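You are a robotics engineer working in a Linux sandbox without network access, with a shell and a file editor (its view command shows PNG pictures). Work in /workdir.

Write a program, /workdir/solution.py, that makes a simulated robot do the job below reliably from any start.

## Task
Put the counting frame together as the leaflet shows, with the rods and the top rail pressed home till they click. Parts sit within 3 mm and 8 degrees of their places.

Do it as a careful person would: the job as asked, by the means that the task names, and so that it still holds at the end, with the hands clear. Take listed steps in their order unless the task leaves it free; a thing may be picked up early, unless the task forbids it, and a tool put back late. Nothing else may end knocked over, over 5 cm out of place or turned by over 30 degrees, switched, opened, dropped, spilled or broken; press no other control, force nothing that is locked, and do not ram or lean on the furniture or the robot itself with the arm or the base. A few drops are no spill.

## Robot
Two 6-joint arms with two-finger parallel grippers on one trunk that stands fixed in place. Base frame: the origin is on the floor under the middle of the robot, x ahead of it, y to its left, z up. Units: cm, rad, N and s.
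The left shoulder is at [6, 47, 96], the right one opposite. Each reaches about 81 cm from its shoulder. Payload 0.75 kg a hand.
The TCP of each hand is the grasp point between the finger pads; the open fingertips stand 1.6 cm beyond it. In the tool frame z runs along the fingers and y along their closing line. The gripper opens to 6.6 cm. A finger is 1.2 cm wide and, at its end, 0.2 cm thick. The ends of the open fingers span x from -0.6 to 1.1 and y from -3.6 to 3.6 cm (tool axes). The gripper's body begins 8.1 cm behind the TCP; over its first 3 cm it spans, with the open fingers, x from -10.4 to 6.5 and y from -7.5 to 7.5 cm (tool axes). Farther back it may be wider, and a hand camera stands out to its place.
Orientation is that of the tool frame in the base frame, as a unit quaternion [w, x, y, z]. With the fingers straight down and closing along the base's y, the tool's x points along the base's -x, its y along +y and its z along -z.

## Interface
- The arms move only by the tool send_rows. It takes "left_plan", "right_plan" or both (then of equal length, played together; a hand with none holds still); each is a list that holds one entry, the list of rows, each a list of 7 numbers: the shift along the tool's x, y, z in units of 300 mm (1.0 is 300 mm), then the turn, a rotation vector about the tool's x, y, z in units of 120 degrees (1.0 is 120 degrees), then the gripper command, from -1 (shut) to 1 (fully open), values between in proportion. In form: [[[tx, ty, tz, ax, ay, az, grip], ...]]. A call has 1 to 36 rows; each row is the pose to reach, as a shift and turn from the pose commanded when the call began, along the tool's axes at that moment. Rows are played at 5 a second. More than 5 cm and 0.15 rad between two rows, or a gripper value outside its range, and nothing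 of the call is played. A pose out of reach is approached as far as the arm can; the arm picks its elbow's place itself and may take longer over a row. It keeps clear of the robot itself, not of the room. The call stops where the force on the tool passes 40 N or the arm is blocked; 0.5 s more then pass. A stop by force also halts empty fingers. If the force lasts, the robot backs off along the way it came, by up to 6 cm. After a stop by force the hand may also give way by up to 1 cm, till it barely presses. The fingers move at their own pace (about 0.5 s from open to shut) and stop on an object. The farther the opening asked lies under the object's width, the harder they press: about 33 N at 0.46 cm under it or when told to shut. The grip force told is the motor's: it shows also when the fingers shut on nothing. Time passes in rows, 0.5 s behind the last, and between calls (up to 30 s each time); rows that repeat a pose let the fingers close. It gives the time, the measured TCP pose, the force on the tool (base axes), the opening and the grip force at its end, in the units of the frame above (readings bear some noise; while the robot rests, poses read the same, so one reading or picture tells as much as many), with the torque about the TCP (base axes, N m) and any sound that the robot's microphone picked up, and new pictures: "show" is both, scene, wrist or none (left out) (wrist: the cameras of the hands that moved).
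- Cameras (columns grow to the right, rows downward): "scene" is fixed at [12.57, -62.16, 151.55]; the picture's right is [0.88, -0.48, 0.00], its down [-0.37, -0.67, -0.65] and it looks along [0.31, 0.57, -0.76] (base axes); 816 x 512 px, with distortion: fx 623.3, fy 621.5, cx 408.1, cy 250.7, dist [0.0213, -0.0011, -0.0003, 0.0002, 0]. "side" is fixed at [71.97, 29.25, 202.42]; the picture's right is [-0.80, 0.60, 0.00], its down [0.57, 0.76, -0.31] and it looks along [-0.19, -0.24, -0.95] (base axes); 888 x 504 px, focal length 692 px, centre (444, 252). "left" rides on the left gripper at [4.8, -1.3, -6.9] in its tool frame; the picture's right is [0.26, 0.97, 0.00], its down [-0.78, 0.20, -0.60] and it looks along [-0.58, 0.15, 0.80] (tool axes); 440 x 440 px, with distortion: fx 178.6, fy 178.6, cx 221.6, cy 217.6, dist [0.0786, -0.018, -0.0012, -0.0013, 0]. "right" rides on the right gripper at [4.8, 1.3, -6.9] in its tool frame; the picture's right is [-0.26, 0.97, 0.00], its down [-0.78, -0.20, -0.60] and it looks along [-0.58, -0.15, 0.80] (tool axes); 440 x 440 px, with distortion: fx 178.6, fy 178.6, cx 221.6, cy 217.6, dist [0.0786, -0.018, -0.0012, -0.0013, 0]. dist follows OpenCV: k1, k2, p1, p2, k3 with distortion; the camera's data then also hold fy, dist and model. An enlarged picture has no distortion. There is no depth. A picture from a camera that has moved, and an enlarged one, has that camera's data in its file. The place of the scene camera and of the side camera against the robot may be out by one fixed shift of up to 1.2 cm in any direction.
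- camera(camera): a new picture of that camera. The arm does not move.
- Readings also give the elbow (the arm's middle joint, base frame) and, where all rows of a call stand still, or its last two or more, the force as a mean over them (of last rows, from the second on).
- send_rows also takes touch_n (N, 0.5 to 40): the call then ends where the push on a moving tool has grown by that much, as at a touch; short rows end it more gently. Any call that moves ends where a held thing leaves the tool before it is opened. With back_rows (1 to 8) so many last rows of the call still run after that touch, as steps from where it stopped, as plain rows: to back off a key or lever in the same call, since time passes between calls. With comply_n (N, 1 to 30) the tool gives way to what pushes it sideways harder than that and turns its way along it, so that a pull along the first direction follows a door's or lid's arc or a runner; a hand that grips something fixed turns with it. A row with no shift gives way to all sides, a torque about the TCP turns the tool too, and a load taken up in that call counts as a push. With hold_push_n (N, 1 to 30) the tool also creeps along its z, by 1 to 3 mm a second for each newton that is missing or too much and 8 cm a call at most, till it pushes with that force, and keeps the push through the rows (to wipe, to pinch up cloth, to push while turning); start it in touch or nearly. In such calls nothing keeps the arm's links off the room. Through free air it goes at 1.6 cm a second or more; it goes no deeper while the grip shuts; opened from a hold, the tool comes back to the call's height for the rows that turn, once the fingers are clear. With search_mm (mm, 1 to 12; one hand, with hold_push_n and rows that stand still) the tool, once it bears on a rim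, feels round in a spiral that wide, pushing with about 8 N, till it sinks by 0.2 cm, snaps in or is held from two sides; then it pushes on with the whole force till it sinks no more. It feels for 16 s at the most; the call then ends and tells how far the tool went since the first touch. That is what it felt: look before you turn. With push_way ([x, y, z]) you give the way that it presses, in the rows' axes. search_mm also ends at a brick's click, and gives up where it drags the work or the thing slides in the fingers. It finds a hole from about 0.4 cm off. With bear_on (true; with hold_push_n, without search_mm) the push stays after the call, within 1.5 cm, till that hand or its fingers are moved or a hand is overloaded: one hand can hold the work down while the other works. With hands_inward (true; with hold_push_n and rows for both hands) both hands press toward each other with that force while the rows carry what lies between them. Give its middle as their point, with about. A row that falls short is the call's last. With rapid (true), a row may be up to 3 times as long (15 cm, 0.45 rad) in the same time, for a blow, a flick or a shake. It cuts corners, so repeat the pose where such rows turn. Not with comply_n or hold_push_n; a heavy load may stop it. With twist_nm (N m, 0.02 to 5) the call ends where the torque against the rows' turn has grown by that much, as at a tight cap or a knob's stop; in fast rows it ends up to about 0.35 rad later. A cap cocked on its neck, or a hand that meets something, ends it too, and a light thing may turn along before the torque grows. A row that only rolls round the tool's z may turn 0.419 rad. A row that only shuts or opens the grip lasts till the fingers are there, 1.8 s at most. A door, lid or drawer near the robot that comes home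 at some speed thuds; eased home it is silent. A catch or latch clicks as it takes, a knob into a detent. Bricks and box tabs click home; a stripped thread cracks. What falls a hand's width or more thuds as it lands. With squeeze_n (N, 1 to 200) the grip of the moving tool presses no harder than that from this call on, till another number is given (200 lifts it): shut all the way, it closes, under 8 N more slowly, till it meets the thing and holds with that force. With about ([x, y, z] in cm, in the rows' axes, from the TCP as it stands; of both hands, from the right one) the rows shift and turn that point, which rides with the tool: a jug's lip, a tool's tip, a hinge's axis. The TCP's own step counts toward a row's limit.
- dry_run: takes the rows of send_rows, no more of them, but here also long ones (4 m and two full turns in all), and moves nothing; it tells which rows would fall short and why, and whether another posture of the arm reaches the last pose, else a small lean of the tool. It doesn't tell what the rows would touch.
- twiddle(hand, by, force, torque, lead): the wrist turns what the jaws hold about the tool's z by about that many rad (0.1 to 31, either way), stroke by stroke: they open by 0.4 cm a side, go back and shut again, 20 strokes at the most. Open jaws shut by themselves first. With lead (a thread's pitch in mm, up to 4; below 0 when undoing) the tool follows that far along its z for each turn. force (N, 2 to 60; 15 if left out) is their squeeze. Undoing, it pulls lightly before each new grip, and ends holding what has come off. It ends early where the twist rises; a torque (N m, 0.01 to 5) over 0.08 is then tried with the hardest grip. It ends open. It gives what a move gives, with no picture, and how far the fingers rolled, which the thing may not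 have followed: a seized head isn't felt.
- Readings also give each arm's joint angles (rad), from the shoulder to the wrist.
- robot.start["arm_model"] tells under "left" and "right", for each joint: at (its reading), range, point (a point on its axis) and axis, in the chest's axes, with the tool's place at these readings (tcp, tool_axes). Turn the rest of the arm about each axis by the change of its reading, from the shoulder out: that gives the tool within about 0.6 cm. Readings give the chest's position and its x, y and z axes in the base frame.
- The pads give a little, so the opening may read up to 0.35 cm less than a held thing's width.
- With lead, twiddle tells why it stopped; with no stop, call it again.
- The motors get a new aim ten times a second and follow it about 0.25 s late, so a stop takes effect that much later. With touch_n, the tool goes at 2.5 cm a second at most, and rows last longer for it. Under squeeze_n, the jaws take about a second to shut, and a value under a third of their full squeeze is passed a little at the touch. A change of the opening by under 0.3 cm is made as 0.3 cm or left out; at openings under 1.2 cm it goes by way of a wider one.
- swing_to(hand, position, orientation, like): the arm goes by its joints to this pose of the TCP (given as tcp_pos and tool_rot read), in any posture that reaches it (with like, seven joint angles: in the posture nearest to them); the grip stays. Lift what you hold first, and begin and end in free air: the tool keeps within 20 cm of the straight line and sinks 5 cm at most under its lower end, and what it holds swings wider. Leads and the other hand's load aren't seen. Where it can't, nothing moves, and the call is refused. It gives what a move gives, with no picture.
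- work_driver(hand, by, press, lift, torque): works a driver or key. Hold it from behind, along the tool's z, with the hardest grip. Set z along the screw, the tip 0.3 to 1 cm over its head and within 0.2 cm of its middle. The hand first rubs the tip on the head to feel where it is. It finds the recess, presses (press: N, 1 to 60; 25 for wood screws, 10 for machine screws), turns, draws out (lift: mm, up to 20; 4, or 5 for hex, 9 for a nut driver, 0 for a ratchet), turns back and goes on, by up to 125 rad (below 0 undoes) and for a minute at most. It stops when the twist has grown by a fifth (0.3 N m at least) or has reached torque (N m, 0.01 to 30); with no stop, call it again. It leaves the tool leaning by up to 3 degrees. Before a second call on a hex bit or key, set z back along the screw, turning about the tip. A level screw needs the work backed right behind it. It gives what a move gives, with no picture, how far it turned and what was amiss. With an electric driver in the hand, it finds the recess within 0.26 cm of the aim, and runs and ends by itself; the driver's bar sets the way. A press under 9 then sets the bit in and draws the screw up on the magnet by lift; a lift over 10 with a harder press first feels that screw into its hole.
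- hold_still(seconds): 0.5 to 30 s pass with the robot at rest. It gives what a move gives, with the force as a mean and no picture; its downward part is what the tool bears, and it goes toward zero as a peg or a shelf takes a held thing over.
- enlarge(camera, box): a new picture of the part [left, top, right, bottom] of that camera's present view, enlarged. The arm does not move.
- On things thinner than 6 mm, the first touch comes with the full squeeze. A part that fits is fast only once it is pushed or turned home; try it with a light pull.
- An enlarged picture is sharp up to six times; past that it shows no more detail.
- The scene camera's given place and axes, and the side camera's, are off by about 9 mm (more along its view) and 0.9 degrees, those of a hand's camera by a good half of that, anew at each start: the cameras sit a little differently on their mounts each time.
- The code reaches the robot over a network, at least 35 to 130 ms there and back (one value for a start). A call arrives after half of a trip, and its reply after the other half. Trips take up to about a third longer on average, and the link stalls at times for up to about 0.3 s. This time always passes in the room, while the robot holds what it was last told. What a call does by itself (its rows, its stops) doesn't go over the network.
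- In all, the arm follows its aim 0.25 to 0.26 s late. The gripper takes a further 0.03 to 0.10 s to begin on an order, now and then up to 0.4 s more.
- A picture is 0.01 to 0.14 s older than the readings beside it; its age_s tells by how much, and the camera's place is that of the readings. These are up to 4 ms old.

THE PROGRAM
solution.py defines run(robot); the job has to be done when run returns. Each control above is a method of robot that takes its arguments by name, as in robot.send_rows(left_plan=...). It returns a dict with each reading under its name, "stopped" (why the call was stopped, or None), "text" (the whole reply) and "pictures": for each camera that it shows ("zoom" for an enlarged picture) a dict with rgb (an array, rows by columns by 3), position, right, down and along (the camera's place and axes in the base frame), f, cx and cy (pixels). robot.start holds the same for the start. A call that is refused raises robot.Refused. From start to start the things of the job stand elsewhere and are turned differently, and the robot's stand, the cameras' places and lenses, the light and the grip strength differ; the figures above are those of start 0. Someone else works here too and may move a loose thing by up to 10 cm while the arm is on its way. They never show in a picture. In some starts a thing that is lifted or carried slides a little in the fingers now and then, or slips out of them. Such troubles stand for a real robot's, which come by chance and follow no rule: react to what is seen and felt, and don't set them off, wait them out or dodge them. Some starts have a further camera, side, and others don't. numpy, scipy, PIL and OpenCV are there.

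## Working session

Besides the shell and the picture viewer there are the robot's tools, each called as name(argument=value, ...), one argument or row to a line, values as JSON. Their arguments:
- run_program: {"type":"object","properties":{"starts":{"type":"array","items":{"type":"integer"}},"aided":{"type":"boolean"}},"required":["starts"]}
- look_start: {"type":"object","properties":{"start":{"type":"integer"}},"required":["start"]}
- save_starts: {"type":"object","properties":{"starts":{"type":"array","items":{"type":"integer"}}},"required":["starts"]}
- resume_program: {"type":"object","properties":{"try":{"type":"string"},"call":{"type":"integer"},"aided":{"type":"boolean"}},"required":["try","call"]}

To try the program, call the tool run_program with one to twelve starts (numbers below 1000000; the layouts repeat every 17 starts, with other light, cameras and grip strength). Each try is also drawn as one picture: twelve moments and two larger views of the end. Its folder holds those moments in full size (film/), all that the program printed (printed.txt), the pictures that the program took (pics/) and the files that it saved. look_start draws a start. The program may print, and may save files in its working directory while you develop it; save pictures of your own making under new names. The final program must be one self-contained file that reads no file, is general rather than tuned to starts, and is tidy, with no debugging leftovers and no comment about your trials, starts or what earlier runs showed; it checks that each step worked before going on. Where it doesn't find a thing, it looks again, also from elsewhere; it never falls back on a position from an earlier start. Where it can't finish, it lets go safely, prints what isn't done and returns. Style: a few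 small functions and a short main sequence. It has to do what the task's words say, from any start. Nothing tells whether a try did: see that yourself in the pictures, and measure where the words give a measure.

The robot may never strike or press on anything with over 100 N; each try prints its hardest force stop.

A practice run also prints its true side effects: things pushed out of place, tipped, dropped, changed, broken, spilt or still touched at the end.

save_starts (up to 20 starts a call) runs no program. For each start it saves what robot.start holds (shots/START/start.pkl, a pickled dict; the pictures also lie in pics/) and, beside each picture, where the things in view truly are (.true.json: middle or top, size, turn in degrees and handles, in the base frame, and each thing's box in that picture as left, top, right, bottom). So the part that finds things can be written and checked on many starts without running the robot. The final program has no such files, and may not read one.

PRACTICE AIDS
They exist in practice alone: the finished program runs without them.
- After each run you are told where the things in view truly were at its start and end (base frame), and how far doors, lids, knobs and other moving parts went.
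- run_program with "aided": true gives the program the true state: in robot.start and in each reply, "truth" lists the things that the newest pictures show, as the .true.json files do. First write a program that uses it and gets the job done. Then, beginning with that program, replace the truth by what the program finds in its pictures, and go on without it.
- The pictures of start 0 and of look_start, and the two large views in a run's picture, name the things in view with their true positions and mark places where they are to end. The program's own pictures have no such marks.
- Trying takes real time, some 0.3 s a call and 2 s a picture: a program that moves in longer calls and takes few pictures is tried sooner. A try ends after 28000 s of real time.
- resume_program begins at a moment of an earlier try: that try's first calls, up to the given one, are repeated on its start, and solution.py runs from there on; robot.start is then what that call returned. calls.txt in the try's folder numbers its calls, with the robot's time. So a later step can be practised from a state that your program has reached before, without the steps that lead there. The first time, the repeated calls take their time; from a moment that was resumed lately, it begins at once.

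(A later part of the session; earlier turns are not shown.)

```bash
cd /workdir/my; ls; wc -l p*.py rec.py build.py; cat build.py; cat p1_geo.py
```

```text
ba.py
ba1.txt
ba6.txt
ba_004_start0.pkl
ba_005_start1.pkl
ba_005_start6.pkl
build.py
col.py
core.py
dev.py
dims.pkl
dims.py
dims0.py
ed.py
exp_head.py
f1.txt
f6.txt
fitk.py
grab.py
gripv.py
kin.py
lag.py
m.png
mont.py
mv.py
ortho.py
p1_geo.py
p2_vision.py
p3_arm.py
p4_motion.py
p5_find.py
p6_bench.py
p7_plan.py
p8_job.py
p9_main.py
plot.py
pnp0.py
rec.py
replay.py
scenes0.png
scenes12.png
scenes6.png
sides.png
t1.py
t2.py
t_beaddim.py
t_bench.py
t_cover.py
t_dot.py
t_ease.py
t_find.py
t_find2.py
t_find3.py
t_finger.py
t_free.py
t_held.py
t_held2.py
t_move.py
t_plan.py
t_plat.py
t_reach.py
t_rim.py
t_rodz.py
t_stand.py
t_stiff.py
t_surv.py
t_tip.py
t_true.py
t_why.py
why.py
x_all.py
x_fine.py
x_only.py
x_rods.py
x_survey.py
  182 p1_geo.py
  161 p2_vision.py
   67 p3_arm.py
  157 p4_motion.py
  203 p5_find.py
  154 p6_bench.py
  105 p7_plan.py
  204 p8_job.py
   87 p9_main.py
   11 plot.py
   21 pnp0.py
   59 rec.py
    4 build.py
 1415 total
import sys,os
D=os.path.dirname(os.path.abspath(__file__))
parts=[f for f in sorted(os.listdir(D)) if f[0]=='p' and f[1].isdigit() and f.endswith('.py')]+sys.argv[1:]
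open(D+'/../solution.py','w').write(''.join(open(f'{D}/{f}').read() for f in parts))
"""Assembles the counting frame: three rods, four layers of beads, the beam, three red beads and the top rail.

The hand cameras find the parts by fitting their edges; the same fit calibrates the arms. Lengths are in cm.
"""
from functools import lru_cache
from itertools import combinations, product

import cv2
import numpy as np
from scipy.optimize import least_squares
from scipy.spatial import ConvexHull
from scipy.spatial.transform import Rotation

UP = np.array([0.0, 0.0, 1.0])


class Missed(Exception):
    """A step went wrong; it may be tried again."""


# ---------------------------------------------------------------- geometry

def pose(place=(0, 0, 0), turn=(0, 0, 0)):
    """A 4x4 pose from a place and a rotation vector or matrix."""
    out = np.eye(4)
    out[:3, :3] = cv2.Rodrigues(np.array(turn, float))[0] if np.ndim(turn) == 1 else turn
    out[:3, 3] = place
    return out


def twist(frame):
    """The shift and the rotation vector of a pose."""
    return np.concatenate([frame[:3, 3], cv2.Rodrigues(np.ascontiguousarray(frame[:3, :3]))[0].ravel()])


def apply(frame, points):
    return np.asarray(points, float) @ frame[:3, :3].T + frame[:3, 3]


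def levelled(frame):
    return pose(frame[:3, 3], UP * np.arctan2(frame[1, 0], frame[0, 0]))


def unit(v):
    return v / (norm(v, axis=-1, keepdims=True) + 1e-12)


inverse, norm = np.linalg.inv, np.linalg.norm


class Solid:
    """A convex body: its face planes, and points along its edges with the two faces that meet there."""

    def __init__(self, corners, spacing=0.4):
        self.corners = np.array(corners, float)
        hull = ConvexHull(self.corners)
        self.planes = np.unique(hull.equations.round(5), axis=0)
        self.middle = (self.corners.min(0) + self.corners.max(0)) / 2
        self.radius = norm(self.corners - self.middle, axis=1).max()
        rows = []
        for i, k in np.ndindex(hull.neighbors.shape):
            one, other = hull.equations[[i, hull.neighbors[i, k]], :3]
            if hull.neighbors[i, k] > i and one @ other < 0.9999:
                a, b = self.corners[np.delete(hull.simplices[i], k)]
                count = max(1, round(norm(b - a) / spacing))
                rows += [[a + (b - a) * (s + 0.5) / count, unit(b - a), one, other] for s in range(count)]
        self.edges = np.array(rows)

    def distance(self, points):
        return (points @ self.planes[:, :3].T + self.planes[:, 3]).max(-1)

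    def hides(self, eye, points, margin):
        """Which of the points the body, grown by the margin, hides from the eye."""
        height = self.planes[:, :3] @ eye + self.planes[:, 3] - margin
        rate = (points - eye) @ self.planes[:, :3].T
        cut = -height / np.where(abs(rate) < 1e-9, 1e-9, rate)
        enter = np.where(rate <= -1e-9, cut, 0).max(1)
        leave = np.where(rate > -1e-9, cut, 1).min(1)
        return np.maximum(enter, 0) < np.minimum(leave, 1)


def box(x, y, z, spacing=0.4):
    return Solid(list(product(x, y, z)), spacing)


def ring(count):
    angles = np.arange(count) * 2 * np.pi / count
    return np.c_[np.cos(angles), np.sin(angles), np.zeros(count)]


def lathe(profile, x=0.0, sides=16):
    """A body of revolution about an upright axis, from (radius, height) pairs."""
    return Solid(np.concatenate([ring(sides) * radius + [x, 0, z] for radius, z in profile]))


def rim(x, z, radius, facing=1):
    """Edge points round a hole in a level face."""
    out = ring(14)
    return np.stack([[x, 0, z] + radius * out, np.cross(UP, out), -out, facing * UP + 0 * out], 1)


class Thing:
    """Convex bodies and holes of one colour, with a pose, and perhaps a base on which it rides and its seat there."""

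    def __init__(self, name, colour, solids, holes=(), frame=np.eye(4)):
        self.name, self.colour, self.solids, self.pose = name, colour, list(solids), frame
        self.base, self.seat = None, None
        self.holes = np.concatenate([np.zeros((0, 4, 3)), *holes])
        self.edges = np.concatenate([solid.edges for solid in self.solids])

    @property
    def place(self):
        return self.pose[:3, 3]

    @property
    def points(self):
        return apply(self.pose, self.edges[:, 0])

    def distance(self, points):
        """How near the nearest of the points comes; 3 stands for anything farther."""
        points = apply(inverse(self.pose), points)
        near = [(solid, points[norm(points - solid.middle, axis=1) < solid.radius + 3]) for solid in self.solids]
        return min(solid.distance(close).min(initial=3.0) for solid, close in near)

    def outline(self, eye, fine):
        """The edge points that face the eye: place, tangent, way out, and whether the colour changes there."""
        front = np.einsum("nij,nj->ni", self.edges[:, 2:], eye - self.edges[:, 0]) > 0
        border = front[:, 0] != front[:, 1]
        shown = border | front.all(1) & ((self.edges[:, 2] * self.edges[:, 3]).sum(1) < (0.87 if fine else 0.6))
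        edges = self.edges[shown]
        holes = self.holes[(self.holes[:, 3] * unit(eye - self.holes[:, 0])).sum(1) > 0.25]
        return (np.r_[edges[:, 0], holes[:, 0]], np.r_[edges[:, 1], holes[:, 1]],
                np.r_[unit(edges[:, 2] + edges[:, 3]), holes[:, 2]], np.r_[border[shown], [True] * len(holes)] > 0)

    def hides(self, eye, points, margin):
        back = inverse(self.pose)
        eye, points = apply(back, eye), apply(back, points)
        rays = unit(points - eye)
        hidden = np.zeros(len(points), bool)
        for solid in self.solids:
            way = solid.middle - eye
            near = way @ way - (rays @ way) ** 2 < (solid.radius + 0.5) ** 2
            if near.any():
                hidden[near] |= solid.hides(eye, points[near], margin)
        return hidden


def move(group, frame):
    """Gives the first of some things a new pose; the others ride along."""
    motion = frame @ inverse(group[0].pose)
    for thing in group:
        thing.pose = motion @ thing.pose


# ---------------------------------------------------------------- the parts

PITCH, SPAN, ROD, BEAD = 4.2, 7.8, 16.0, 1.9
SOCKET, BASE, SHOULDER, CROWN, PIN = 1.0, 2.4, 11.55, 15.9, 17.3
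BEADS = {"yellow": 11, "green": 1, "red": 3}


def peg(radius, tip, low, high, x=0.0):
    return lathe([(tip, low), (radius, low + 0.42), (radius, high - 0.42), (tip, high)], x)


# Colour, bodies and holes. Beads are centred on their middle, the rest on their underside.
SHAPES = {
    "stand": ("brown", [box((-10, 10), (-4.2, 4.2), (0.15, BASE))]
              + [box((x - 0.88, x + 0.88), (-1.28, 1.28), (2, SHOULDER)) for x in (-SPAN, SPAN)]
              + [peg(0.495, 0.22, 10.8, PIN, x) for x in (-SPAN, SPAN)], [rim(k * PITCH, BASE, 0.4) for k in (-1, 0, 1)]),
    "holder": ("wood", [box((-6, 6), (-2.4, 2.4), (0.15, 3.07))], []),
    "beam": ("white", [box((-8.7, 8.7), (-1.3, 1.3), (0, 1.2))],
             [rim(x, z, radius, up) for z, up in ((0, -1), (1.2, 1))
              for x, radius in ((-SPAN, 0.51), (-PITCH, 0.43), (0, 0.43), (PITCH, 0.43), (SPAN, 0.51))]),
    "rail": ("brown", [box((-8.7, 8.7), (-1.3, 1.3), (0, 1.8))], []),
    "rod": ("wood", [peg(0.405, 0.18, 0, ROD)], []),
    "bead": (None, [lathe([(0.957, -0.95), (1.82, -0.406), (1.82, 0.406), (0.957, 0.95)], sides=28)],
             [rim(0, up * 0.86, 0.44, up) for up in (-1, 1)])}


def part(name, frame, colour=None):
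    return Thing(name, colour or SHAPES[name][0], *SHAPES[name][1:], frame)
```

```bash
cd /workdir/my; cat p2_vision.py p3_arm.py p4_motion.py
```

```text
# ---------------------------------------------------------------- seeing

# Bounds of log(red / green), log(green / blue) and log brightness, against the table's grey.
COLOURS = {"yellow": ((0.12, 0.40, -0.8), (0.70, 3.0, 1.0)), "red": ((0.55, -0.2, -1.6), (3.0, 0.9, 0.6)),
           "green": ((-3.0, 0.05, -1.6), (-0.22, 0.9, 0.5)), "wood": ((0.06, 0.24, -0.9), (0.50, 1.1, 1.0)),
           "brown": ((0.11, -0.05, -3.0), (0.85, 0.48, 0.1)), "white": ((-0.08, -0.06, 0.22), (0.08, 0.2, 1.5)),
           "black": ((-0.15, -0.15, -4.0), (0.15, 0.15, -0.6))}


def likeness(rgb, colour, shade=0.0):
    """How well pixels match a colour, from 0 to 1, even where they are so much darker."""
    log = np.log(rgb + 0.03)
    traits = np.stack([log[..., 0] - log[..., 1], log[..., 1] - log[..., 2], log[..., :2].mean(-1)], -1)
    low, high = COLOURS[colour]
    return np.clip(0.5 + np.minimum(traits - low + UP * shade, high - traits) / (0.08, 0.12, 0.2), 0, 1).prod(-1)


def camera_pose(picture):
    axes = np.c_[picture["right"], picture["down"], picture["along"]]
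    return pose(picture["position"], Rotation.from_matrix(axes).as_matrix())


class View:
    """A picture of a hand's camera, with the arm's posture."""

    def __init__(self, picture, arm, enlarged=False):
        self.enlarged = enlarged
        self.arm, self.q = arm, arm.joints(camera_pose(picture) @ inverse(arm.mount), arm.q)
        self.rgb = cv2.GaussianBlur(picture["rgb"].astype(np.float32), (0, 0), 0.7)
        self.focal = np.array([picture["f"], picture.get("fy", picture["f"])])
        self.centre = np.array([picture["cx"], picture["cy"]]) - 0.5
        self.dist = np.array(picture.get("dist", np.zeros(5)))
        solids = hand_solids(round(arm.width, 1))
        self.tips, self.fingers = Thing("tips", "black", solids[:2]), Thing("fingers", "black", solids[2:4])
        self.update()

    def update(self):
        self.tool = self.tips.pose = self.fingers.pose = self.arm.tool(self.q)
        self.pose = self.tool @ self.arm.mount @ pose(self.arm.errors[6:9], self.arm.errors[9:])
        self.eye, self.back = self.pose[:3, 3], inverse(self.pose)

    def pixels(self, points):
        local = apply(self.back, points)
        flat = np.clip(local[..., :2] / np.maximum(local[..., 2:], 1e-3), -1.5, 1.5)
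        k1, k2, p1, p2, k3 = self.dist
        r2 = (flat * flat).sum(-1, keepdims=True)
        grow = 1 + r2 * (k1 + r2 * (k2 + r2 * k3)) + 2 * flat @ [[p2], [p1]]
        return (flat * grow + r2 * [p2, p1]) * self.focal + self.centre

    def shows(self, points, others=(), own=None):
        """Which points lie in the picture, clear of the fingers and of other things."""
        pixels = self.pixels(points)
        seen = ((pixels > 3) & (pixels < np.array(self.rgb.shape[1::-1]) - 4)).all(-1)
        for other in (self.tips, self.fingers, *others):
            if other is not own and seen.any():
                seen[seen] = ~other.hides(self.eye, points[seen], 0.1)
        return seen

    def colours(self, pixels):
        return cv2.remap(self.rgb, pixels.astype(np.float32), None, cv2.INTER_CUBIC,
                         borderMode=cv2.BORDER_REPLICATE).clip(0) / self.arm.white


class Trace:
    """A thing's outline in a view, and the picture's edges on short lines across it."""

    def __init__(self, view, thing, reach, others):
        self.view, self.thing = view, thing
        points, tangents, outs, border = thing.outline(apply(inverse(thing.pose), view.eye), view.enlarged)
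        world = apply(thing.pose, points)
        seen = view.shows(world, others, thing)
        if len(thing.solids) > 1 and seen.any():
            seen[seen] = ~thing.hides(view.eye, world[seen] + 0.05 * unit(view.eye - world[seen]), -0.005)
        self.points, self.count = points[seen], seen.sum()
        if not self.count:
            return
        self.pixels = self.project(self.points)
        along = unit(self.project(self.points + 0.05 * tangents[seen]) - self.pixels)
        across = along[:, ::-1] * [1, -1]
        outward = self.project(self.points + 0.05 * outs[seen]) - self.pixels
        self.across = across * np.sign((across * outward).sum(1))[:, None]
        steps = np.arange(-reach - 2, reach + 2.1, 0.5)
        lines = self.pixels[:, None] + self.across[:, None] * steps[:, None]
        rgb = sum(view.colours(lines + side * along[:, None]) for side in (-1, 0, 1)) / 3
        slope = norm(rgb[:, 4:-2] - rgb[:, 2:-4], axis=2)
        before, here, after = slope[:, :-2], slope[:, 1:-1], slope[:, 2:]
        contrast = here / (0.3 + rgb[:, 4:-4].mean(2))
        inner = likeness(rgb[:, :-8], thing.colour, 1.5 * (thing is view.arm.held))
        outer = likeness(rgb[:, 8:], thing.colour)
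        fitting = np.where(border[seen, None], (0.1 + 0.9 * inner) * (1 - 0.7 * outer), 0.1 + 0.4 * inner * outer)
        fitting = 0.7 + 0.3 * fitting if view.enlarged else fitting
        self.scores = ((here > before) & (here >= after)) * fitting * contrast ** 2 / (contrast ** 2 + 0.01)
        self.offsets = steps[4:-4] + np.clip(0.25 * (after - before) / (2 * here - before - after + 1e-9), -0.3, 0.3)

    def project(self, points):
        return self.view.pixels(apply(self.thing.pose, points))

    def moved(self):
        return ((self.project(self.points) - self.pixels) * self.across).sum(1)

    def matches(self):
        """How well each outline point lies on an edge, from 0 to 1."""
        return np.where(abs(self.offsets - self.moved()[:, None]) < 1.2, self.scores, 0).max(1)


def fit(pairs, arrange, count, others=(), reaches=(10, 5, 2.5, 2)):
    """Finds the unknowns, in units of their spread, with which arrange lays the things' outlines on the edges."""
    unknowns, traces = np.zeros(count), []
    for reach in reaches:
        arrange(unknowns)
        traces = [Trace(view, thing, reach, others) for view, thing in pairs]
        traces = [trace for trace in traces if trace.count]
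        if not traces:
            break
        slopes = []
        for nudge in np.eye(count) * 1e-3:
            arrange(unknowns + nudge)
            slopes.append(np.concatenate([trace.moved() for trace in traces]) * 1e3)
        slopes, step = np.array(slopes), np.zeros(count)
        offsets, scores = (np.concatenate([getattr(t, key) for t in traces]) for key in ("offsets", "scores"))
        for blur in np.geomspace(reach * 0.6, reach * 0.25, 10):
            votes = scores * np.exp(-0.5 * ((offsets - (step @ slopes)[:, None]) / blur) ** 2)
            weighted = slopes / (votes.sum(1) + 0.15) / max(1.0, blur) ** 2
            step = np.linalg.solve((weighted * votes.sum(1)) @ slopes.T + np.eye(count),
                                   weighted @ (votes * offsets).sum(1) - unknowns)
        unknowns += step
    arrange(unknowns)
    return traces


def locate(group, views, shift, turn, others=(), reaches=(10, 5, 2.5, 2), pivot=None, ample=1.0):
    """Fits things as one body, free by so many cm and rad about a pivot's axes.

    Gives the share of the first one's outline that lies on edges; an edge counts fully from the ample score on.
    """
    guesses, pivot = [thing.pose for thing in group], group[0].pose if pivot is None else pivot
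    spread = np.concatenate([np.broadcast_to(shift, 3), np.broadcast_to(turn, 3)])

    def arrange(unknowns):
        motion = pivot @ pose(*np.split(unknowns * spread, 2)) @ inverse(pivot)
        for thing, guess in zip(group, guesses):
            thing.pose = motion @ guess

    traces = fit(list(product(views, group)), arrange, 6, others, reaches)
    locate.traces = traces  # dev
    matches = np.concatenate([np.zeros(8), *(trace.matches() for trace in traces if trace.thing is group[0])])
    return np.minimum(matches / ample, 1).mean()


def search(thing, view, starts, *freedom):
    """Fits a thing from one first guess after another till it matches well enough; gives the best match."""
    best = -1.0, thing.pose
    for tried, thing.pose in enumerate(starts):
        best = max(best, (locate([thing], [view], *freedom), thing.pose), key=lambda pair: pair[0])
        if best[0] > 0.8 - 0.02 * min(tried, 10):
            break
    match, thing.pose = best
    locate([thing], [view], 0, 0, freedom[2], (2,))  # dev
    return match


# ---------------------------------------------------------------- the arms

# Sections through a finger from its tip back: z, then (x, x, y) of its inner and of its outer face.
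FINGER = [(1.6, (-0.18, 0.83, 0.03), (-0.18, 0.83, 0.2)), (-1.9, (-1.46, 2.0, 0.39), (-0.9, 1.38, 2.11)),
          (-5.5, (-2.8, 2.9, 0.75), (-2.0, 2.0, 2.9))]


@lru_cache(None)
def hand_solids(width):
    """The gripper in the tool's axes, opened to a width: the fingers' tips, their roots, then the rest."""
    fingers = [Solid([[x, side * (width / 2 + face[2]), z] for z, *faces in FINGER[k:k + 2] for face in faces for x in face[:2]])
               for k in (0, 1) for side in (-1, 1)]
    blocks = [((-2.4, 2.4), (-width / 2 - 2.7, width / 2 + 2.7), (-7.3, -5.5)), ((-1.8, 1.8), (-7.6, 7.6), (-9.8, -7.3)),
              ((-3.9, 3.1), (-3, 3), (-23, -7.3)), ((-11.4, -3), (-2.4, 2.4), (-13.6, -9.4)), ((3, 6.4), (-2.2, 2.2), (-9, -7.2))]
    return fingers + [box(*block, spacing=0.8) for block in blocks]


JOINTS = [0, 1, 3, 4, 5, 6]


class Kinematics:
    """An arm's chain of joints, with the errors of its six readings and of its camera's mount."""

    def __init__(self, start, side):
        model, chest = start["arm_model"][side], pose(start["chest position"], np.array(start["chest axes"]).T)
        self.side, self.errors, self.white = side, np.zeros(12), np.full(3, 140.0)
        self.zero, self.limits = np.array(model["at"])[JOINTS], np.array(model["range"])[JOINTS]
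        self.pivots = apply(chest, model["point"])[JOINTS]
        self.axes = unit(np.array(model["axis"]) @ chest[:3, :3].T)[JOINTS]
        self.tip = chest @ pose(model["tcp"], Rotation.from_matrix(np.array(model["tool_axes"]).T).as_matrix())
        self.held = None
        self.read(start)
        self.mount = inverse(self.chain(self.q)[0]) @ camera_pose(start["pictures"][side])

    def read(self, reply):
        turn = Rotation.from_quat(np.roll(reply[self.side + "_tool_rot"], -1)).as_matrix()
        self.q = self.joints(pose(reply[self.side + "_tcp_pos"], turn), np.array(reply[self.side + "_joint angles"])[JOINTS])
        self.width, self.force = reply[self.side + "_grip_width"], np.array(reply[self.side + "_wrist_force"])

    def chain(self, q):
        """The tool's pose, and the joints' places and axes, at these angles."""
        frame, pivots, axes = np.eye(4), [], []
        for pivot, axis, angle in zip(self.pivots, self.axes, q - self.zero):
            pivots.append(frame[:3, :3] @ pivot + frame[:3, 3])
            axes.append(frame[:3, :3] @ axis)
            turn = pose(turn=axis * angle)
            turn[:3, 3] = pivot - turn[:3, :3] @ pivot
            frame = frame @ turn
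        return frame @ self.tip, np.array(pivots), np.array(axes)

    def joints(self, target, q):
        """The angles near q that give a pose, or None."""
        for _ in range(40):
            tool, pivots, axes = self.chain(q)
            miss = np.r_[target[:3, 3] - tool[:3, 3], Rotation.from_matrix(target[:3, :3] @ tool[:3, :3].T).as_rotvec() * 20]
            if norm(miss) < 2e-3:
                return q
            slopes = np.c_[np.cross(axes, tool[:3, 3] - pivots), axes * 20]
            step = np.linalg.solve(slopes @ slopes.T + 1e-3 * np.eye(6), slopes @ miss)
            q = q + step * min(1, 0.4 / abs(step).max())
        return None

    def tool(self, q=None):
        """Where the tool truly is at these readings."""
        return self.chain((self.q if q is None else q) + self.errors[:6])[0]


REACH = 59.9
STIFFNESS = np.array([400, 250, 400, 40, 110, 40]) * 100.0


class Arm(Kinematics):
    """Moves an arm so that the tool truly follows a path, in spite of its joints' friction."""

    def __init__(self, robot, side):
        super().__init__(robot.start, side)
        self.robot, self.aim, self.goal, self.heading, self.trim = robot, self.q, self.q, np.ones(6), 0.0
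        self.opening, self.in_hand, self.clicks, self.adrift = 6.6, np.eye(4), 0, True

    def lag(self, q, heading):
        """How far the joints trail their command when they move one way or the other."""
        reach = norm((self.chain(q)[1][4] - self.pivots[1])[:2])
        return np.where(heading > 0, [0.003, -0.003, 0.001, 0.004, 0.003, 0.003],
                        [-0.003, -0.012 - 0.0007 * reach, -0.016, -0.004, -0.005, -0.003])

    def solve(self, target, q=None):
        """The readings near q at which the tool truly has this pose, or None."""
        angles = self.joints(target, (self.q if q is None else q) + self.errors[:6])
        return None if angles is None else angles - self.errors[:6]

    def posture(self, target):
        """The readings for a pose with the elbow up and the wrist bent the usual way, or None."""
        if self.stretch(target) > REACH or (q := self.solve(target, self.zero)) is None:
            return None
        if np.sin(q[4]) < 0:
            q = self.solve(target, q * [1, 1, 1, 1, -1, 1] + [0, 0, 0, np.pi, 0, np.pi])
        return None if q is None else (q + np.pi) % (2 * np.pi) - np.pi

    def stretch(self, target):
        """How far the wrist is from the shoulder."""
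        return norm(apply(target, [0, 0, -20]) - self.pivots[1])

    def leeway(self, q):
        """How far the joints are from their limits."""
        return (np.ptp(self.limits, axis=1) / 2 - abs(q - self.limits.mean(1))).min()

    def allows(self, q):
        return q is not None and self.leeway(q) > 0.04

    def fix_aim(self):
        """Commands the present pose outright, since rows only count from the last command."""
        frame = self.chain(self.q + self.lag(self.q, -np.ones(6)) * [0, 1, 1, 0, 0, 0])[0]
        reply = self.robot.swing_to(hand=self.side, position=frame[:3, 3].tolist(), like=np.insert(self.q, 2, 0).tolist(),
                                    orientation=np.roll(Rotation.from_matrix(frame[:3, :3]).as_quat(), 1).tolist())
        self.heading, self.adrift = -np.ones(6), False
        self.arrive(reply, self.joints(frame, self.q), self.q)

    def row_count(self, one, other):
        """How many rows it takes from some angles to others."""
        step = twist(inverse(self.chain(one)[0]) @ self.chain(other)[0])
        return max(norm(step[:3]) / 4.4, norm(step[3:]) / 0.135, abs(other - one).max() / 0.25)

    def swing(self, goal):
        """Moves all joints evenly to these angles."""
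        if self.adrift:
            self.fix_aim()
        way, self.trim = np.linspace(self.goal, goal, 11), 0.0
        self.follow(np.linspace(self.goal, goal, int(12 * max(map(self.row_count, way, way[1:]))) + 2)[1:])

    def arrive(self, reply, aim, goal):
        """Takes in a move's reply."""
        self.read(reply)
        self.aim, self.goal = aim, goal
        self.clicks += "snap" in reply.get("heard", "")
        if reply["stopped"]:
            self.aim, self.goal, self.trim, self.adrift = self.q, self.q, 0.0, True
            raise Missed("the %s arm stopped: %s" % (self.side, reply["stopped"]))

    def follow(self, goals):
        """Leads the joints through these angles; where one turns back, its slack is taken up first."""
        aims = [self.aim]
        for last, goal in zip([self.goal, *goals], goals):
            turning = (goal - last) * self.heading < -3e-4
            self.heading = np.where(turning, -self.heading, self.heading)
            lag = self.lag(goal, self.heading) + self.trim
            for aim in [last + lag] * int(turning[1:3].any()) + [goal + lag]:
                aims += list(np.linspace(aims[-1], aim, int(self.row_count(aims[-1], aim)) + 2)[1:])
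        for k in range(1, len(aims), 36):
            self.send(aims[k:k + 36], goals[-1])

    def send(self, aims, goal):
        back = inverse(self.chain(self.aim)[0])
        steps = np.array([twist(back @ self.chain(aim)[0]) for aim in aims])
        rows = np.c_[steps[:, :3] / 30, steps[:, 3:] / np.radians(120), np.full(len(steps), self.opening / 3.3 - 1)]
        self.arrive(self.robot.send_rows(**{self.side + "_plan": [rows.tolist()]}), aims[-1], goal)

    def line(self, target, step):
        """The joints' angles along a straight line to a pose."""
        start, goals = self.tool(self.goal), [self.goal]
        change = twist(inverse(start) @ target)
        for share in np.linspace(0, 1, int(max(norm(change[:3]) / step, norm(change[3:]) / 0.06)) + 2)[1:]:
            goals.append(self.solve(start @ pose(*np.split(change * share, 2)), goals[-1]))
            if goals[-1] is None:
                raise Missed("a move is out of the %s arm's reach" % self.side)
        return goals[1:]

    def slide(self, target, step=1.5):
        self.follow(self.line(target, step))

    def grip(self, opening):
        if opening != self.opening:
            self.opening = opening
            self.follow([self.goal] * 2)

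    def come_down(self, target, point, within):
        """Comes down on a pose, the same way each time, till a point that rides with the tool is truly in place."""
        for _ in range(5):
            goals = self.line(withdrawn(target, 1, 0), 1.5)
            goal = self.line(target, 50)[-1]
            start = goals[-1] - 0.008 * np.sign(goal - goals[-1])
            self.follow([*goals, start, start, *np.linspace(start, goal, 5)[1:]])
            miss = apply(self.tool(), point) - apply(target, point)
            note("come_down", miss)  # dev
            if norm(miss[:2]) < within and abs(miss[2]) < 0.15:
                break
            self.trim = self.trim + 0.7 * (goal - self.q)

    def give(self, point):
        """How far the joints give per newton when the tool bears down on a point that rides with it."""
        tool, pivots, axes = self.chain(self.goal)
        return np.cross(axes, apply(tool, point) - pivots) @ -UP / STIFFNESS

    def look(self):
        return View(self.robot.camera(camera=self.side)["pictures"][self.side], self)

    def look_closely(self, view, points):
        """An enlarged view of the part of a view in which these points lie."""
        pixels, size = view.pixels(points), view.rgb.shape[0]
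        half = np.clip(np.ptp(pixels, axis=0).max() / 2 + 12, 40, size / 2)
        middle = np.clip((pixels.min(0) + pixels.max(0)) / 2, half, size - half)
        part = np.r_[middle - half, middle + half].astype(int).tolist()
        return View(self.robot.enlarge(camera=self.side, box=part)["pictures"]["zoom"], self, True)


def facing(place, azimuth, pitch, roll=0.0):
    """A tool pose: the fingers point down and, by the pitch, towards the azimuth; the camera is under them."""
    turn = Rotation.from_euler("ZYZ", [azimuth, 180 - pitch, roll], degrees=True)
    return pose(place, turn.as_matrix())


def withdrawn(tool, up, back):
    """A tool pose, raised and drawn back against the way that the fingers point."""
    return pose(UP * up - back * unit(tool[:3, 2] * [1, 1, 0])) @ tool


SURVEY = {"right": [((27, -32, 102), 10, -12, 0), ((37, -40, 104), -10, 18, 25), ((35, -16, 102), 25, 3, -30),
                    ((38, -8, 101), 10, 35, 0), ((28, -10, 101), 65, -8, 20), ((40, -18, 100), 70, 28, -15),
                    ((36, -28, 99), -25, 35, -10)],
          "left": [((27, 20, 102), -10, -12, 0), ((37, 26, 104), 10, 18, -25), ((34, 12, 102), -25, 3, 30),
                   ((38, 2, 101), -10, 35, 0), ((27, 7, 101), -65, -5, -20), ((40, 12, 100), -70, 28, 15),
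                   ((36, 18, 99), 25, 35, 10)]}
PARK = {"right": ((22, -42, 107), 0, 0), "left": ((22, 42, 107), 0, 0)}
```

```bash
cd /workdir/my; cat p5_find.py p6_bench.py
```

```text
# ---------------------------------------------------------------- finding things

CELL = 1 / 3
GRID = np.stack(np.meshgrid(np.arange(12, 82, CELL), np.arange(-68, 42, CELL), indexing="ij"), -1)


def overhead(view, height):
    """The picture as seen from above on a level plane, and where it shows that plane well."""
    points = np.dstack([GRID, np.full(GRID.shape[:2], height)])
    seen = unit(view.eye - points)[..., 2] > 0.45
    seen[seen] = view.shows(points[seen])
    return view.colours(view.pixels(points)), seen


def table_grey(views, height):
    """The colour in which a camera shows the table."""
    samples = np.concatenate([rgb[seen] for rgb, seen in (overhead(view, height) for view in views)])
    samples = samples[(np.ptp(samples, axis=1) < 0.17 * samples.max(1)) & (samples.min(1) > 0.4)]
    return np.median(samples, 0) * views[0].arm.white


def smooth(image, inside):
    return cv2.filter2D(image.astype(np.float32), -1, inside / inside.sum(), borderType=cv2.BORDER_CONSTANT)


def peaks(score, least, apart):
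    """The cells of the local maxima of a score, best first."""
    cells = np.argwhere((score > least) & (score >= cv2.dilate(score, np.ones((apart, apart)))))
    return sorted(map(tuple, cells), key=lambda cell: -score[cell])


def spot_beads(view, table):
    """The beads that lie on the table in a view."""
    rgb, seen = overhead(view, table + 1.1)
    radius = norm(np.mgrid[-10:11, -10:11] * CELL, axis=0)
    found = []
    for colour in BEADS:
        like = likeness(rgb, colour) * seen
        score = smooth(like, (radius > 0.5) & (radius < 1.6)) - smooth(like, (radius > 2.5) & (radius < 3.2))
        for cell in peaks(score, 0.4, 9):
            bead = part("bead", pose([*GRID[cell], table + BEAD / 2]), colour)
            match = locate([bead], [view], (0.5, 0.5, 0.2), 0, reaches=(4, 2, 2))
            if match > 0.22 and all(norm(bead.place - other.place) > 2 for other in found):
                found.append(bead)
    return found


def pair_up(places, colours, owners, gate):
    """Pairs of sightings in two views that are the same bead: those that agree on the shift between the views."""
    pairs = []
    for one, other in combinations(np.unique(owners), 2):
        near = np.array([(i, j) for i in np.flatnonzero(owners == one) for j in np.flatnonzero(owners == other)
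                         if colours[i] == colours[j] and norm(places[i] - places[j]) < gate], int).reshape(-1, 2)
        shifts = places[near[:, 0]] - places[near[:, 1]]
        agree = norm(shifts[:, None] - shifts, axis=2) < 1.3
        if len(near) > 2 and agree.sum(1).max() > 2:
            pairs += list(near[agree[agree.sum(1).argmax()]])
    return np.array(pairs)


ERROR_SPREAD = np.array([0.01, 0.01, 0.01, 0.035, 0.035, 0.035, 0.4, 0.4, 0.4, 0.008, 0.008, 0.008])


def set_errors(views, errors):
    """Gives the two arms these errors, in units of their spread."""
    for view in views:
        view.arm.errors = errors[:12] * ERROR_SPREAD if view.arm.side == "left" else errors[12:24] * ERROR_SPREAD
        view.update()


def calibrate_on_beads(views, table):
    """Sets the arms' errors so that all views agree on where the beads lie; gives the table's height."""
    sightings = [(k, bead) for k, view in enumerate(views) for bead in spot_beads(view, table)]
    owners, colours = np.array([k for k, _ in sightings]), [bead.colour for _, bead in sightings]
    rays = np.array([apply(views[k].back, bead.place) for k, bead in sightings])

    def places(unknowns):
        set_errors(views, unknowns)
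        frames = np.array([view.pose for view in views])[owners]
        eyes, ways = frames[:, :3, 3], np.einsum("nij,nj->ni", frames[:, :3, :3], rays)
        return eyes + ways * (table + 2 * unknowns[24] + BEAD / 2 - eyes[:, 2:]) / ways[:, 2:]

    def misses(unknowns, pairs):
        return np.r_[np.diff(places(unknowns)[pairs], axis=1).ravel() / 0.3, unknowns * 0.3]

    unknowns = np.zeros(25)
    for gate in (8, 3, 1):
        pairs = pair_up(places(unknowns), colours, owners, gate)
        unknowns = least_squares(misses, unknowns, args=(pairs,), loss="cauchy" if gate < 8 else "soft_l1", max_nfev=25).x
    places(unknowns)
    return table + 2 * unknowns[24]


def find_beads(views, table):
    """The beads on which the views agree, the surest first."""
    sightings = [bead for view in views for bead in spot_beads(view, table)]
    groups = [[other for other in sightings if other.colour == bead.colour and norm(other.place - bead.place) < 0.8]
              for bead in sightings]
    found = []
    for group in sorted(groups, key=len, reverse=True):
        bead = part("bead", pose([*np.mean([b.place[:2] for b in group], 0), table + BEAD / 2]), group[0].colour)
        if len(group) >= min(2, len(views)) and all(norm(bead.place - other.place) > 3 for other in found):
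            found.append(bead)
    return found


def likely_places(name, views, table):
    """Poses for a block in which its top has the right colour and its surroundings don't, the likeliest first."""
    colour, solids, _ = SHAPES[name]
    length, width, height = solids[0].corners.max(0)
    layers = [overhead(view, table + height) for view in views]
    like = sum(likeness(rgb, colour) * seen for rgb, seen in layers) / (sum(seen for _, seen in layers) + 0.1)
    size = int((norm([length, width]) + 2) / CELL)
    x, y = np.mgrid[-size:size + 1, -size:size + 1] * CELL
    angles, scores = np.radians(np.arange(0, 180, 4)), []
    for angle in angles:
        out = np.maximum(abs(x * np.cos(angle) + y * np.sin(angle)) - length, abs(y * np.cos(angle) - x * np.sin(angle)) - width)
        scores.append(smooth(like, out < 0) - smooth(like, (out > 0.3) & (out < 1.6)))
    scores = np.array(scores)
    return [pose([*GRID[cell], table], UP * angles[scores[:, cell[0], cell[1]].argmax()]) for cell in peaks(scores.max(0), 0.1, 13)]


def find_block(name, views, table, others, known):
    """The block of this kind whose edges fit the views best, with its match; it is sought first where it was known."""
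    tries = [(0, None)]
    for frame in [levelled(thing.pose) for thing in known if thing.name == name] + likely_places(name, views, table)[:16]:
        block = part(name, pose([*frame[:2, 3], table], frame[:3, :3]))
        if max(match for match, _ in tries) < 0.35 and all(thing.distance(block.points) > -0.5 for thing in others):
            tries.append((locate([block], views, (1, 1, 0), (0, 0, 0.06), others, (12, 12, 6, 3, 2)), block))
            note("   try", name, frame[:2, 3], tries[-1][0], block.place)  # dev
    return max(tries, key=lambda pair: pair[0])


def refine(views, things, table):
    """Fits the arms' errors, the table's height and the things that stand on it together; gives that height."""
    arms = {view.arm.side: view.arm for view in views}
    errors = np.concatenate([arms[side].errors / ERROR_SPREAD for side in ("left", "right")])
    guesses = [thing.pose for thing in things]

    def arrange(unknowns):
        set_errors(views, errors + unknowns[:24])
        for thing, guess, (x, y, turn) in zip(things, guesses, unknowns[25:].reshape(-1, 3)):
            thing.pose = guess @ pose([x, y, unknowns[24]], UP * 0.03 * turn * (thing.name != "bead"))

    pairs = [(view, thing) for view in views for thing in (view.tips, *things)]
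    fit(pairs, arrange, 25 + 3 * len(things), things, (6, 3, 2))
    return table + things[0].place[2] - guesses[0][2, 3]


def grey_round(beads, views):
    """The colour in which a camera shows the table round the beads."""
    points = np.concatenate([bead.place + ring(12) * 3.2 - UP * 0.8 for bead in beads])
    samples = np.concatenate([view.colours(view.pixels(points)[None])[0, view.shows(points)] for view in views])
    return np.median(samples[np.ptp(samples, axis=1) < 0.2 * samples.max(1)], 0) * views[0].arm.white


def bare_table(views, table):
    """The cells in which some view shows plain table."""
    bare = np.zeros(GRID.shape[:2], bool)
    for view in views:
        rgb, seen = overhead(view, table + 0.15)
        red, green, blue = cv2.split(np.log(cv2.GaussianBlur(rgb, (0, 0), 0.8) + 0.03))
        rough = cv2.morphologyEx(green, cv2.MORPH_GRADIENT, np.ones((3, 3)))
        bare |= seen & (abs(red - green) < 0.033) & (abs(green - blue) < 0.05) & (green > -0.9) & (rough < 0.15)
    return bare


def depth_in(cells):
    return cv2.distanceTransform(cells.astype(np.uint8), cv2.DIST_L2, 5) * CELL


def footprints(things):
    cells = np.zeros(GRID.shape[:2], np.uint8)
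    for thing in things:
        corners = np.round((thing.points[:, :2] - GRID[0, 0]) / CELL).astype(np.int32)
        cv2.fillConvexPoly(cells, cv2.convexHull(corners[:, ::-1].copy()), 1)
    return cells > 0


def largest(cells):
    _, labels, stats, _ = cv2.connectedComponentsWithStats(cells.astype(np.uint8))
    return labels == 1 + stats[1:, cv2.CC_STAT_AREA].argmax()


class Scenery:
    """Whatever else hides the table, taken to be tall unless it is small."""

    def __init__(self, views, table, things):
        bare = (depth_in(bare_table(views, table)) > 0.4) & (GRID[..., 0] > min(thing.place[0] for thing in things))
        free = largest(depth_in(~bare & (depth_in(~footprints(things)) > 1.5)) < 1.1)
        top = cv2.convexHull(np.argwhere(free & bare)[:, ::-1].astype(np.int32))
        top = cv2.fillConvexPoly(np.zeros(bare.shape, np.uint8), top, 1)
        self.room = depth_in(free & (top > 0)) - 1
        blocked = (depth_in(np.maximum.accumulate(top)) > 2.5) & ~free
        _, labels, stats, _ = cv2.connectedComponentsWithStats(blocked.astype(np.uint8))
        tall = blocked & (stats[labels, cv2.CC_STAT_AREA] * CELL ** 2 > 30)
        self.layers = [(depth_in(~blocked), np.full(bare.shape, table + 2.5)), (depth_in(~tall), table + 14.5 + 1.2 * depth_in(tall))]

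    def distance(self, points):
        cells = tuple(np.clip(np.round((points[:, :2] - GRID[0, 0]) / CELL).astype(int), 0, np.array(self.room.shape) - 1).T)
        return min(np.maximum(beside[cells] - 0.6, points[:, 2] - top[cells]).min() for beside, top in self.layers)


# ---------------------------------------------------------------- the bench

FOREARM = [box((-2.6, 2.6), (-3, 3), (-20, 0), 1.5)]
TRUNK = box((-30, 19.5), (-62, 62), (70, 85), 50)
STOPS = [(0, 0), (6, 0), (1, 8), (13, 0), (8, 8), (20, 3), (16, 14)]


class Bench:
    """What stands on the table, and moves that keep clear of it."""

    def __init__(self, robot):
        self.arms = [Arm(robot, side) for side in ("right", "left")]
        self.table, self.things, self.scenery, self.active, self.rounds = 73.0, [], None, self.arms[0], 0

    @property
    def stand(self):
        return self.things[0]

    @property
    def clicks(self):
        return sum(arm.clicks for arm in self.arms)

    def loose(self, name, colour=None):
        return [thing for thing in self.things if thing.name == name and thing.seat is None and colour in (None, thing.colour)]

    def group(self, base):
        return [base] + [thing for thing in self.things if thing.base is base]

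    def clearance(self, arm, q, width, load=None, ignore=None):
        """How far the hand, the forearm and a load (a thing and its pose in the tool's axes) keep from all else."""
        tool, pivots, axes = arm.chain(q + arm.errors[:6])
        ahead = unit(pivots[4] - pivots[3])
        movers = [Thing("hand", None, hand_solids(round(width, 1)), frame=tool),
                  Thing("forearm", None, FOREARM, frame=pose(pivots[4], np.c_[np.cross(axes[4], ahead), axes[4], ahead]))]
        if load:
            movers.append(Thing("load", None, load[0].solids, frame=tool @ load[1]))
        points = np.concatenate([mover.points for mover in movers])
        least = min(3.0, points[:, 2].min() - self.table + 0.9, TRUNK.distance(points).min(),
                    self.scenery.distance(points) if self.scenery else 3.0)
        for thing in self.things:
            if thing is not ignore and thing is not arm.held and (gap := thing.distance(points)) < 3:
                least = min(least, gap, *(mover.distance(thing.points) for mover in movers))
        return least

    def swing_room(self, arm, start, end):
        """The least clearance along a swing, with credit near its ends, where the hand is meant to be close."""
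        load = arm.held and (arm.held, arm.in_hand)
        first, last = (q + arm.lag(q, end - start) * share for q, share in ((start, 0), (end, 1)))
        count = int(abs(end - start) @ [50, 50, 35, 8, 20, 8] / 3) + 2
        least = 3.0
        for share in np.linspace(0, 1, count)[1:]:
            aim = first + (last - first) * share
            q = np.clip(start, aim - arm.lag(aim, np.ones(6)), aim - arm.lag(aim, -np.ones(6)))
            least = min(least, self.clearance(arm, q, arm.width, load) + max(0, 1 - min(share, 1 - share) * count / 3))
            if least < 0:
                break
        return least

    def travel(self, arm, goal):
        """Swings an arm to these angles by the shortest clear way; the other arm waits aside."""
        if not arm.allows(goal):
            raise Missed("a pose is out of the %s arm's reach" % arm.side)
        if self.active is not arm:
            self.park()
        self.active = arm
        stops = [[arm.solve(tool, q) for tool in (withdrawn(arm.tool(q), *stop) for stop in STOPS) if arm.stretch(tool) < REACH]
                 for q in (arm.q, goal)]
        stops = [[q for q in options if arm.allows(q)] for options in stops]
        room = lru_cache(None)(lambda one, other: self.swing_room(arm, np.array(one), np.array(other)))
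        best = 0.3, None
        for i, j in sorted(product(range(len(stops[0])), range(len(stops[1]))), key=lambda pair: sum(pair) + 2 * all(pair)):
            route = [arm.q, *[stops[0][i]] * (i > 0), *[stops[1][j]] * (j > 0), goal]
            least = min(room(tuple(one), tuple(other)) for one, other in zip(route, route[1:]))
            if least > best[0]:
                best = least, route
            if least > 1.6:
                break
        if best[1] is None:
            raise Missed("the %s arm has no clear way" % arm.side)
        for q in best[1][1:]:
            arm.swing(q)

    def park(self):
        self.travel(self.active, self.active.posture(facing(*PARK[self.active.side])))

    def look_round(self):
        """Views of the table through both hands' cameras, from somewhat other places each time."""
        views, change = [], (0, 1, -1)[self.rounds % 3]
        self.rounds += 1
        for arm in sorted(self.arms, key=lambda arm: arm is self.active):
            for place, azimuth, pitch, roll in SURVEY[arm.side]:
                goal = arm.posture(facing(place + np.array([-abs(change), 2 * change, abs(change)]), azimuth, pitch + 4 * change, roll))
                if arm.allows(goal) and self.clearance(arm, goal, 6.6) > 2:
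                    self.travel(arm, goal)
                    if not arm.held:
                        arm.grip(6.6)
                    views.append(arm.look())
        return views

    def find_parts(self, views, least=0.25):
        """Finds the stand, on which what is built rides along, and the loose things on the table."""
        known = self.things
        match, stand = find_block("stand", views, self.table, [], known)
        note("FOUND stand", match)  # dev
        if match < least:
            raise Missed("the stand can't be found")
        kept = [thing for thing in self.things if thing.seat is not None or thing is self.active.held]
        self.things = [stand, *kept]
        for thing in kept:
            if thing.seat is not None:
                thing.base, thing.pose = stand, stand.pose @ thing.seat
        for name in ("holder", "beam", "rail"):
            if all(thing.name != name for thing in kept):
                match, block = find_block(name, views, self.table, self.things, known)
                note("FOUND", name, match, block and block.place)  # dev
                self.things += [block] * int(match > least)
        beads = [(locate([bead], views, (0.3, 0.3, 0), 0, self.things, (3, 2)), bead) for bead in find_beads(views, self.table)
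                 if all(thing.distance(bead.points) > -0.4 for thing in self.things)]
        note("FOUND beads", *["%s%.2f" % (b.colour[0], m) for m, b in beads])  # dev
        for colour, count in BEADS.items():
            found = [bead for match, bead in sorted(beads, key=lambda pair: -pair[0]) if bead.colour == colour and match > 0.25]
            self.things += found[:count - sum(thing.colour == colour for thing in kept)]

    def find_rods(self, views):
        for holder, k in product(self.loose("holder"), (-1, 0, 1)):
            mouth = holder.pose @ pose([k * 4.25, 0, 2])
            rod = part("rod", mouth @ pose(UP * (14.63 - ROD)))
            match = locate([rod], views, (0.1, 0.1, 0.1), (0.04, 0.04, 0), self.things, (6, 3, 2), mouth)
            note("FOUND rod", match)  # dev
            if match > 0.15:
                rod.base = holder
                self.things.append(rod)

    def calibrate(self, views):
        """Finds the arms' errors, the table's height and its colour in each camera."""
        own = {arm: [view for view in views if view.arm is arm] for arm in self.arms}
        for arm in self.arms:
            arm.white = table_grey(own[arm], self.table)
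        self.table = calibrate_on_beads(views, self.table)
        beads = find_beads(views, self.table)
        for arm in self.arms:
            arm.white = grey_round(beads, own[arm])
        for least in (0.15, 0.25):
            self.find_parts(views, least)
            self.table = refine(views, self.things, self.table)

    def survey(self):
        """Looks round and finds everything anew."""
        views = self.look_round()
        (self.find_parts if self.scenery else self.calibrate)(views)
        self.find_rods(views)
        self.scenery = self.scenery or Scenery(views, self.table, self.things)
```

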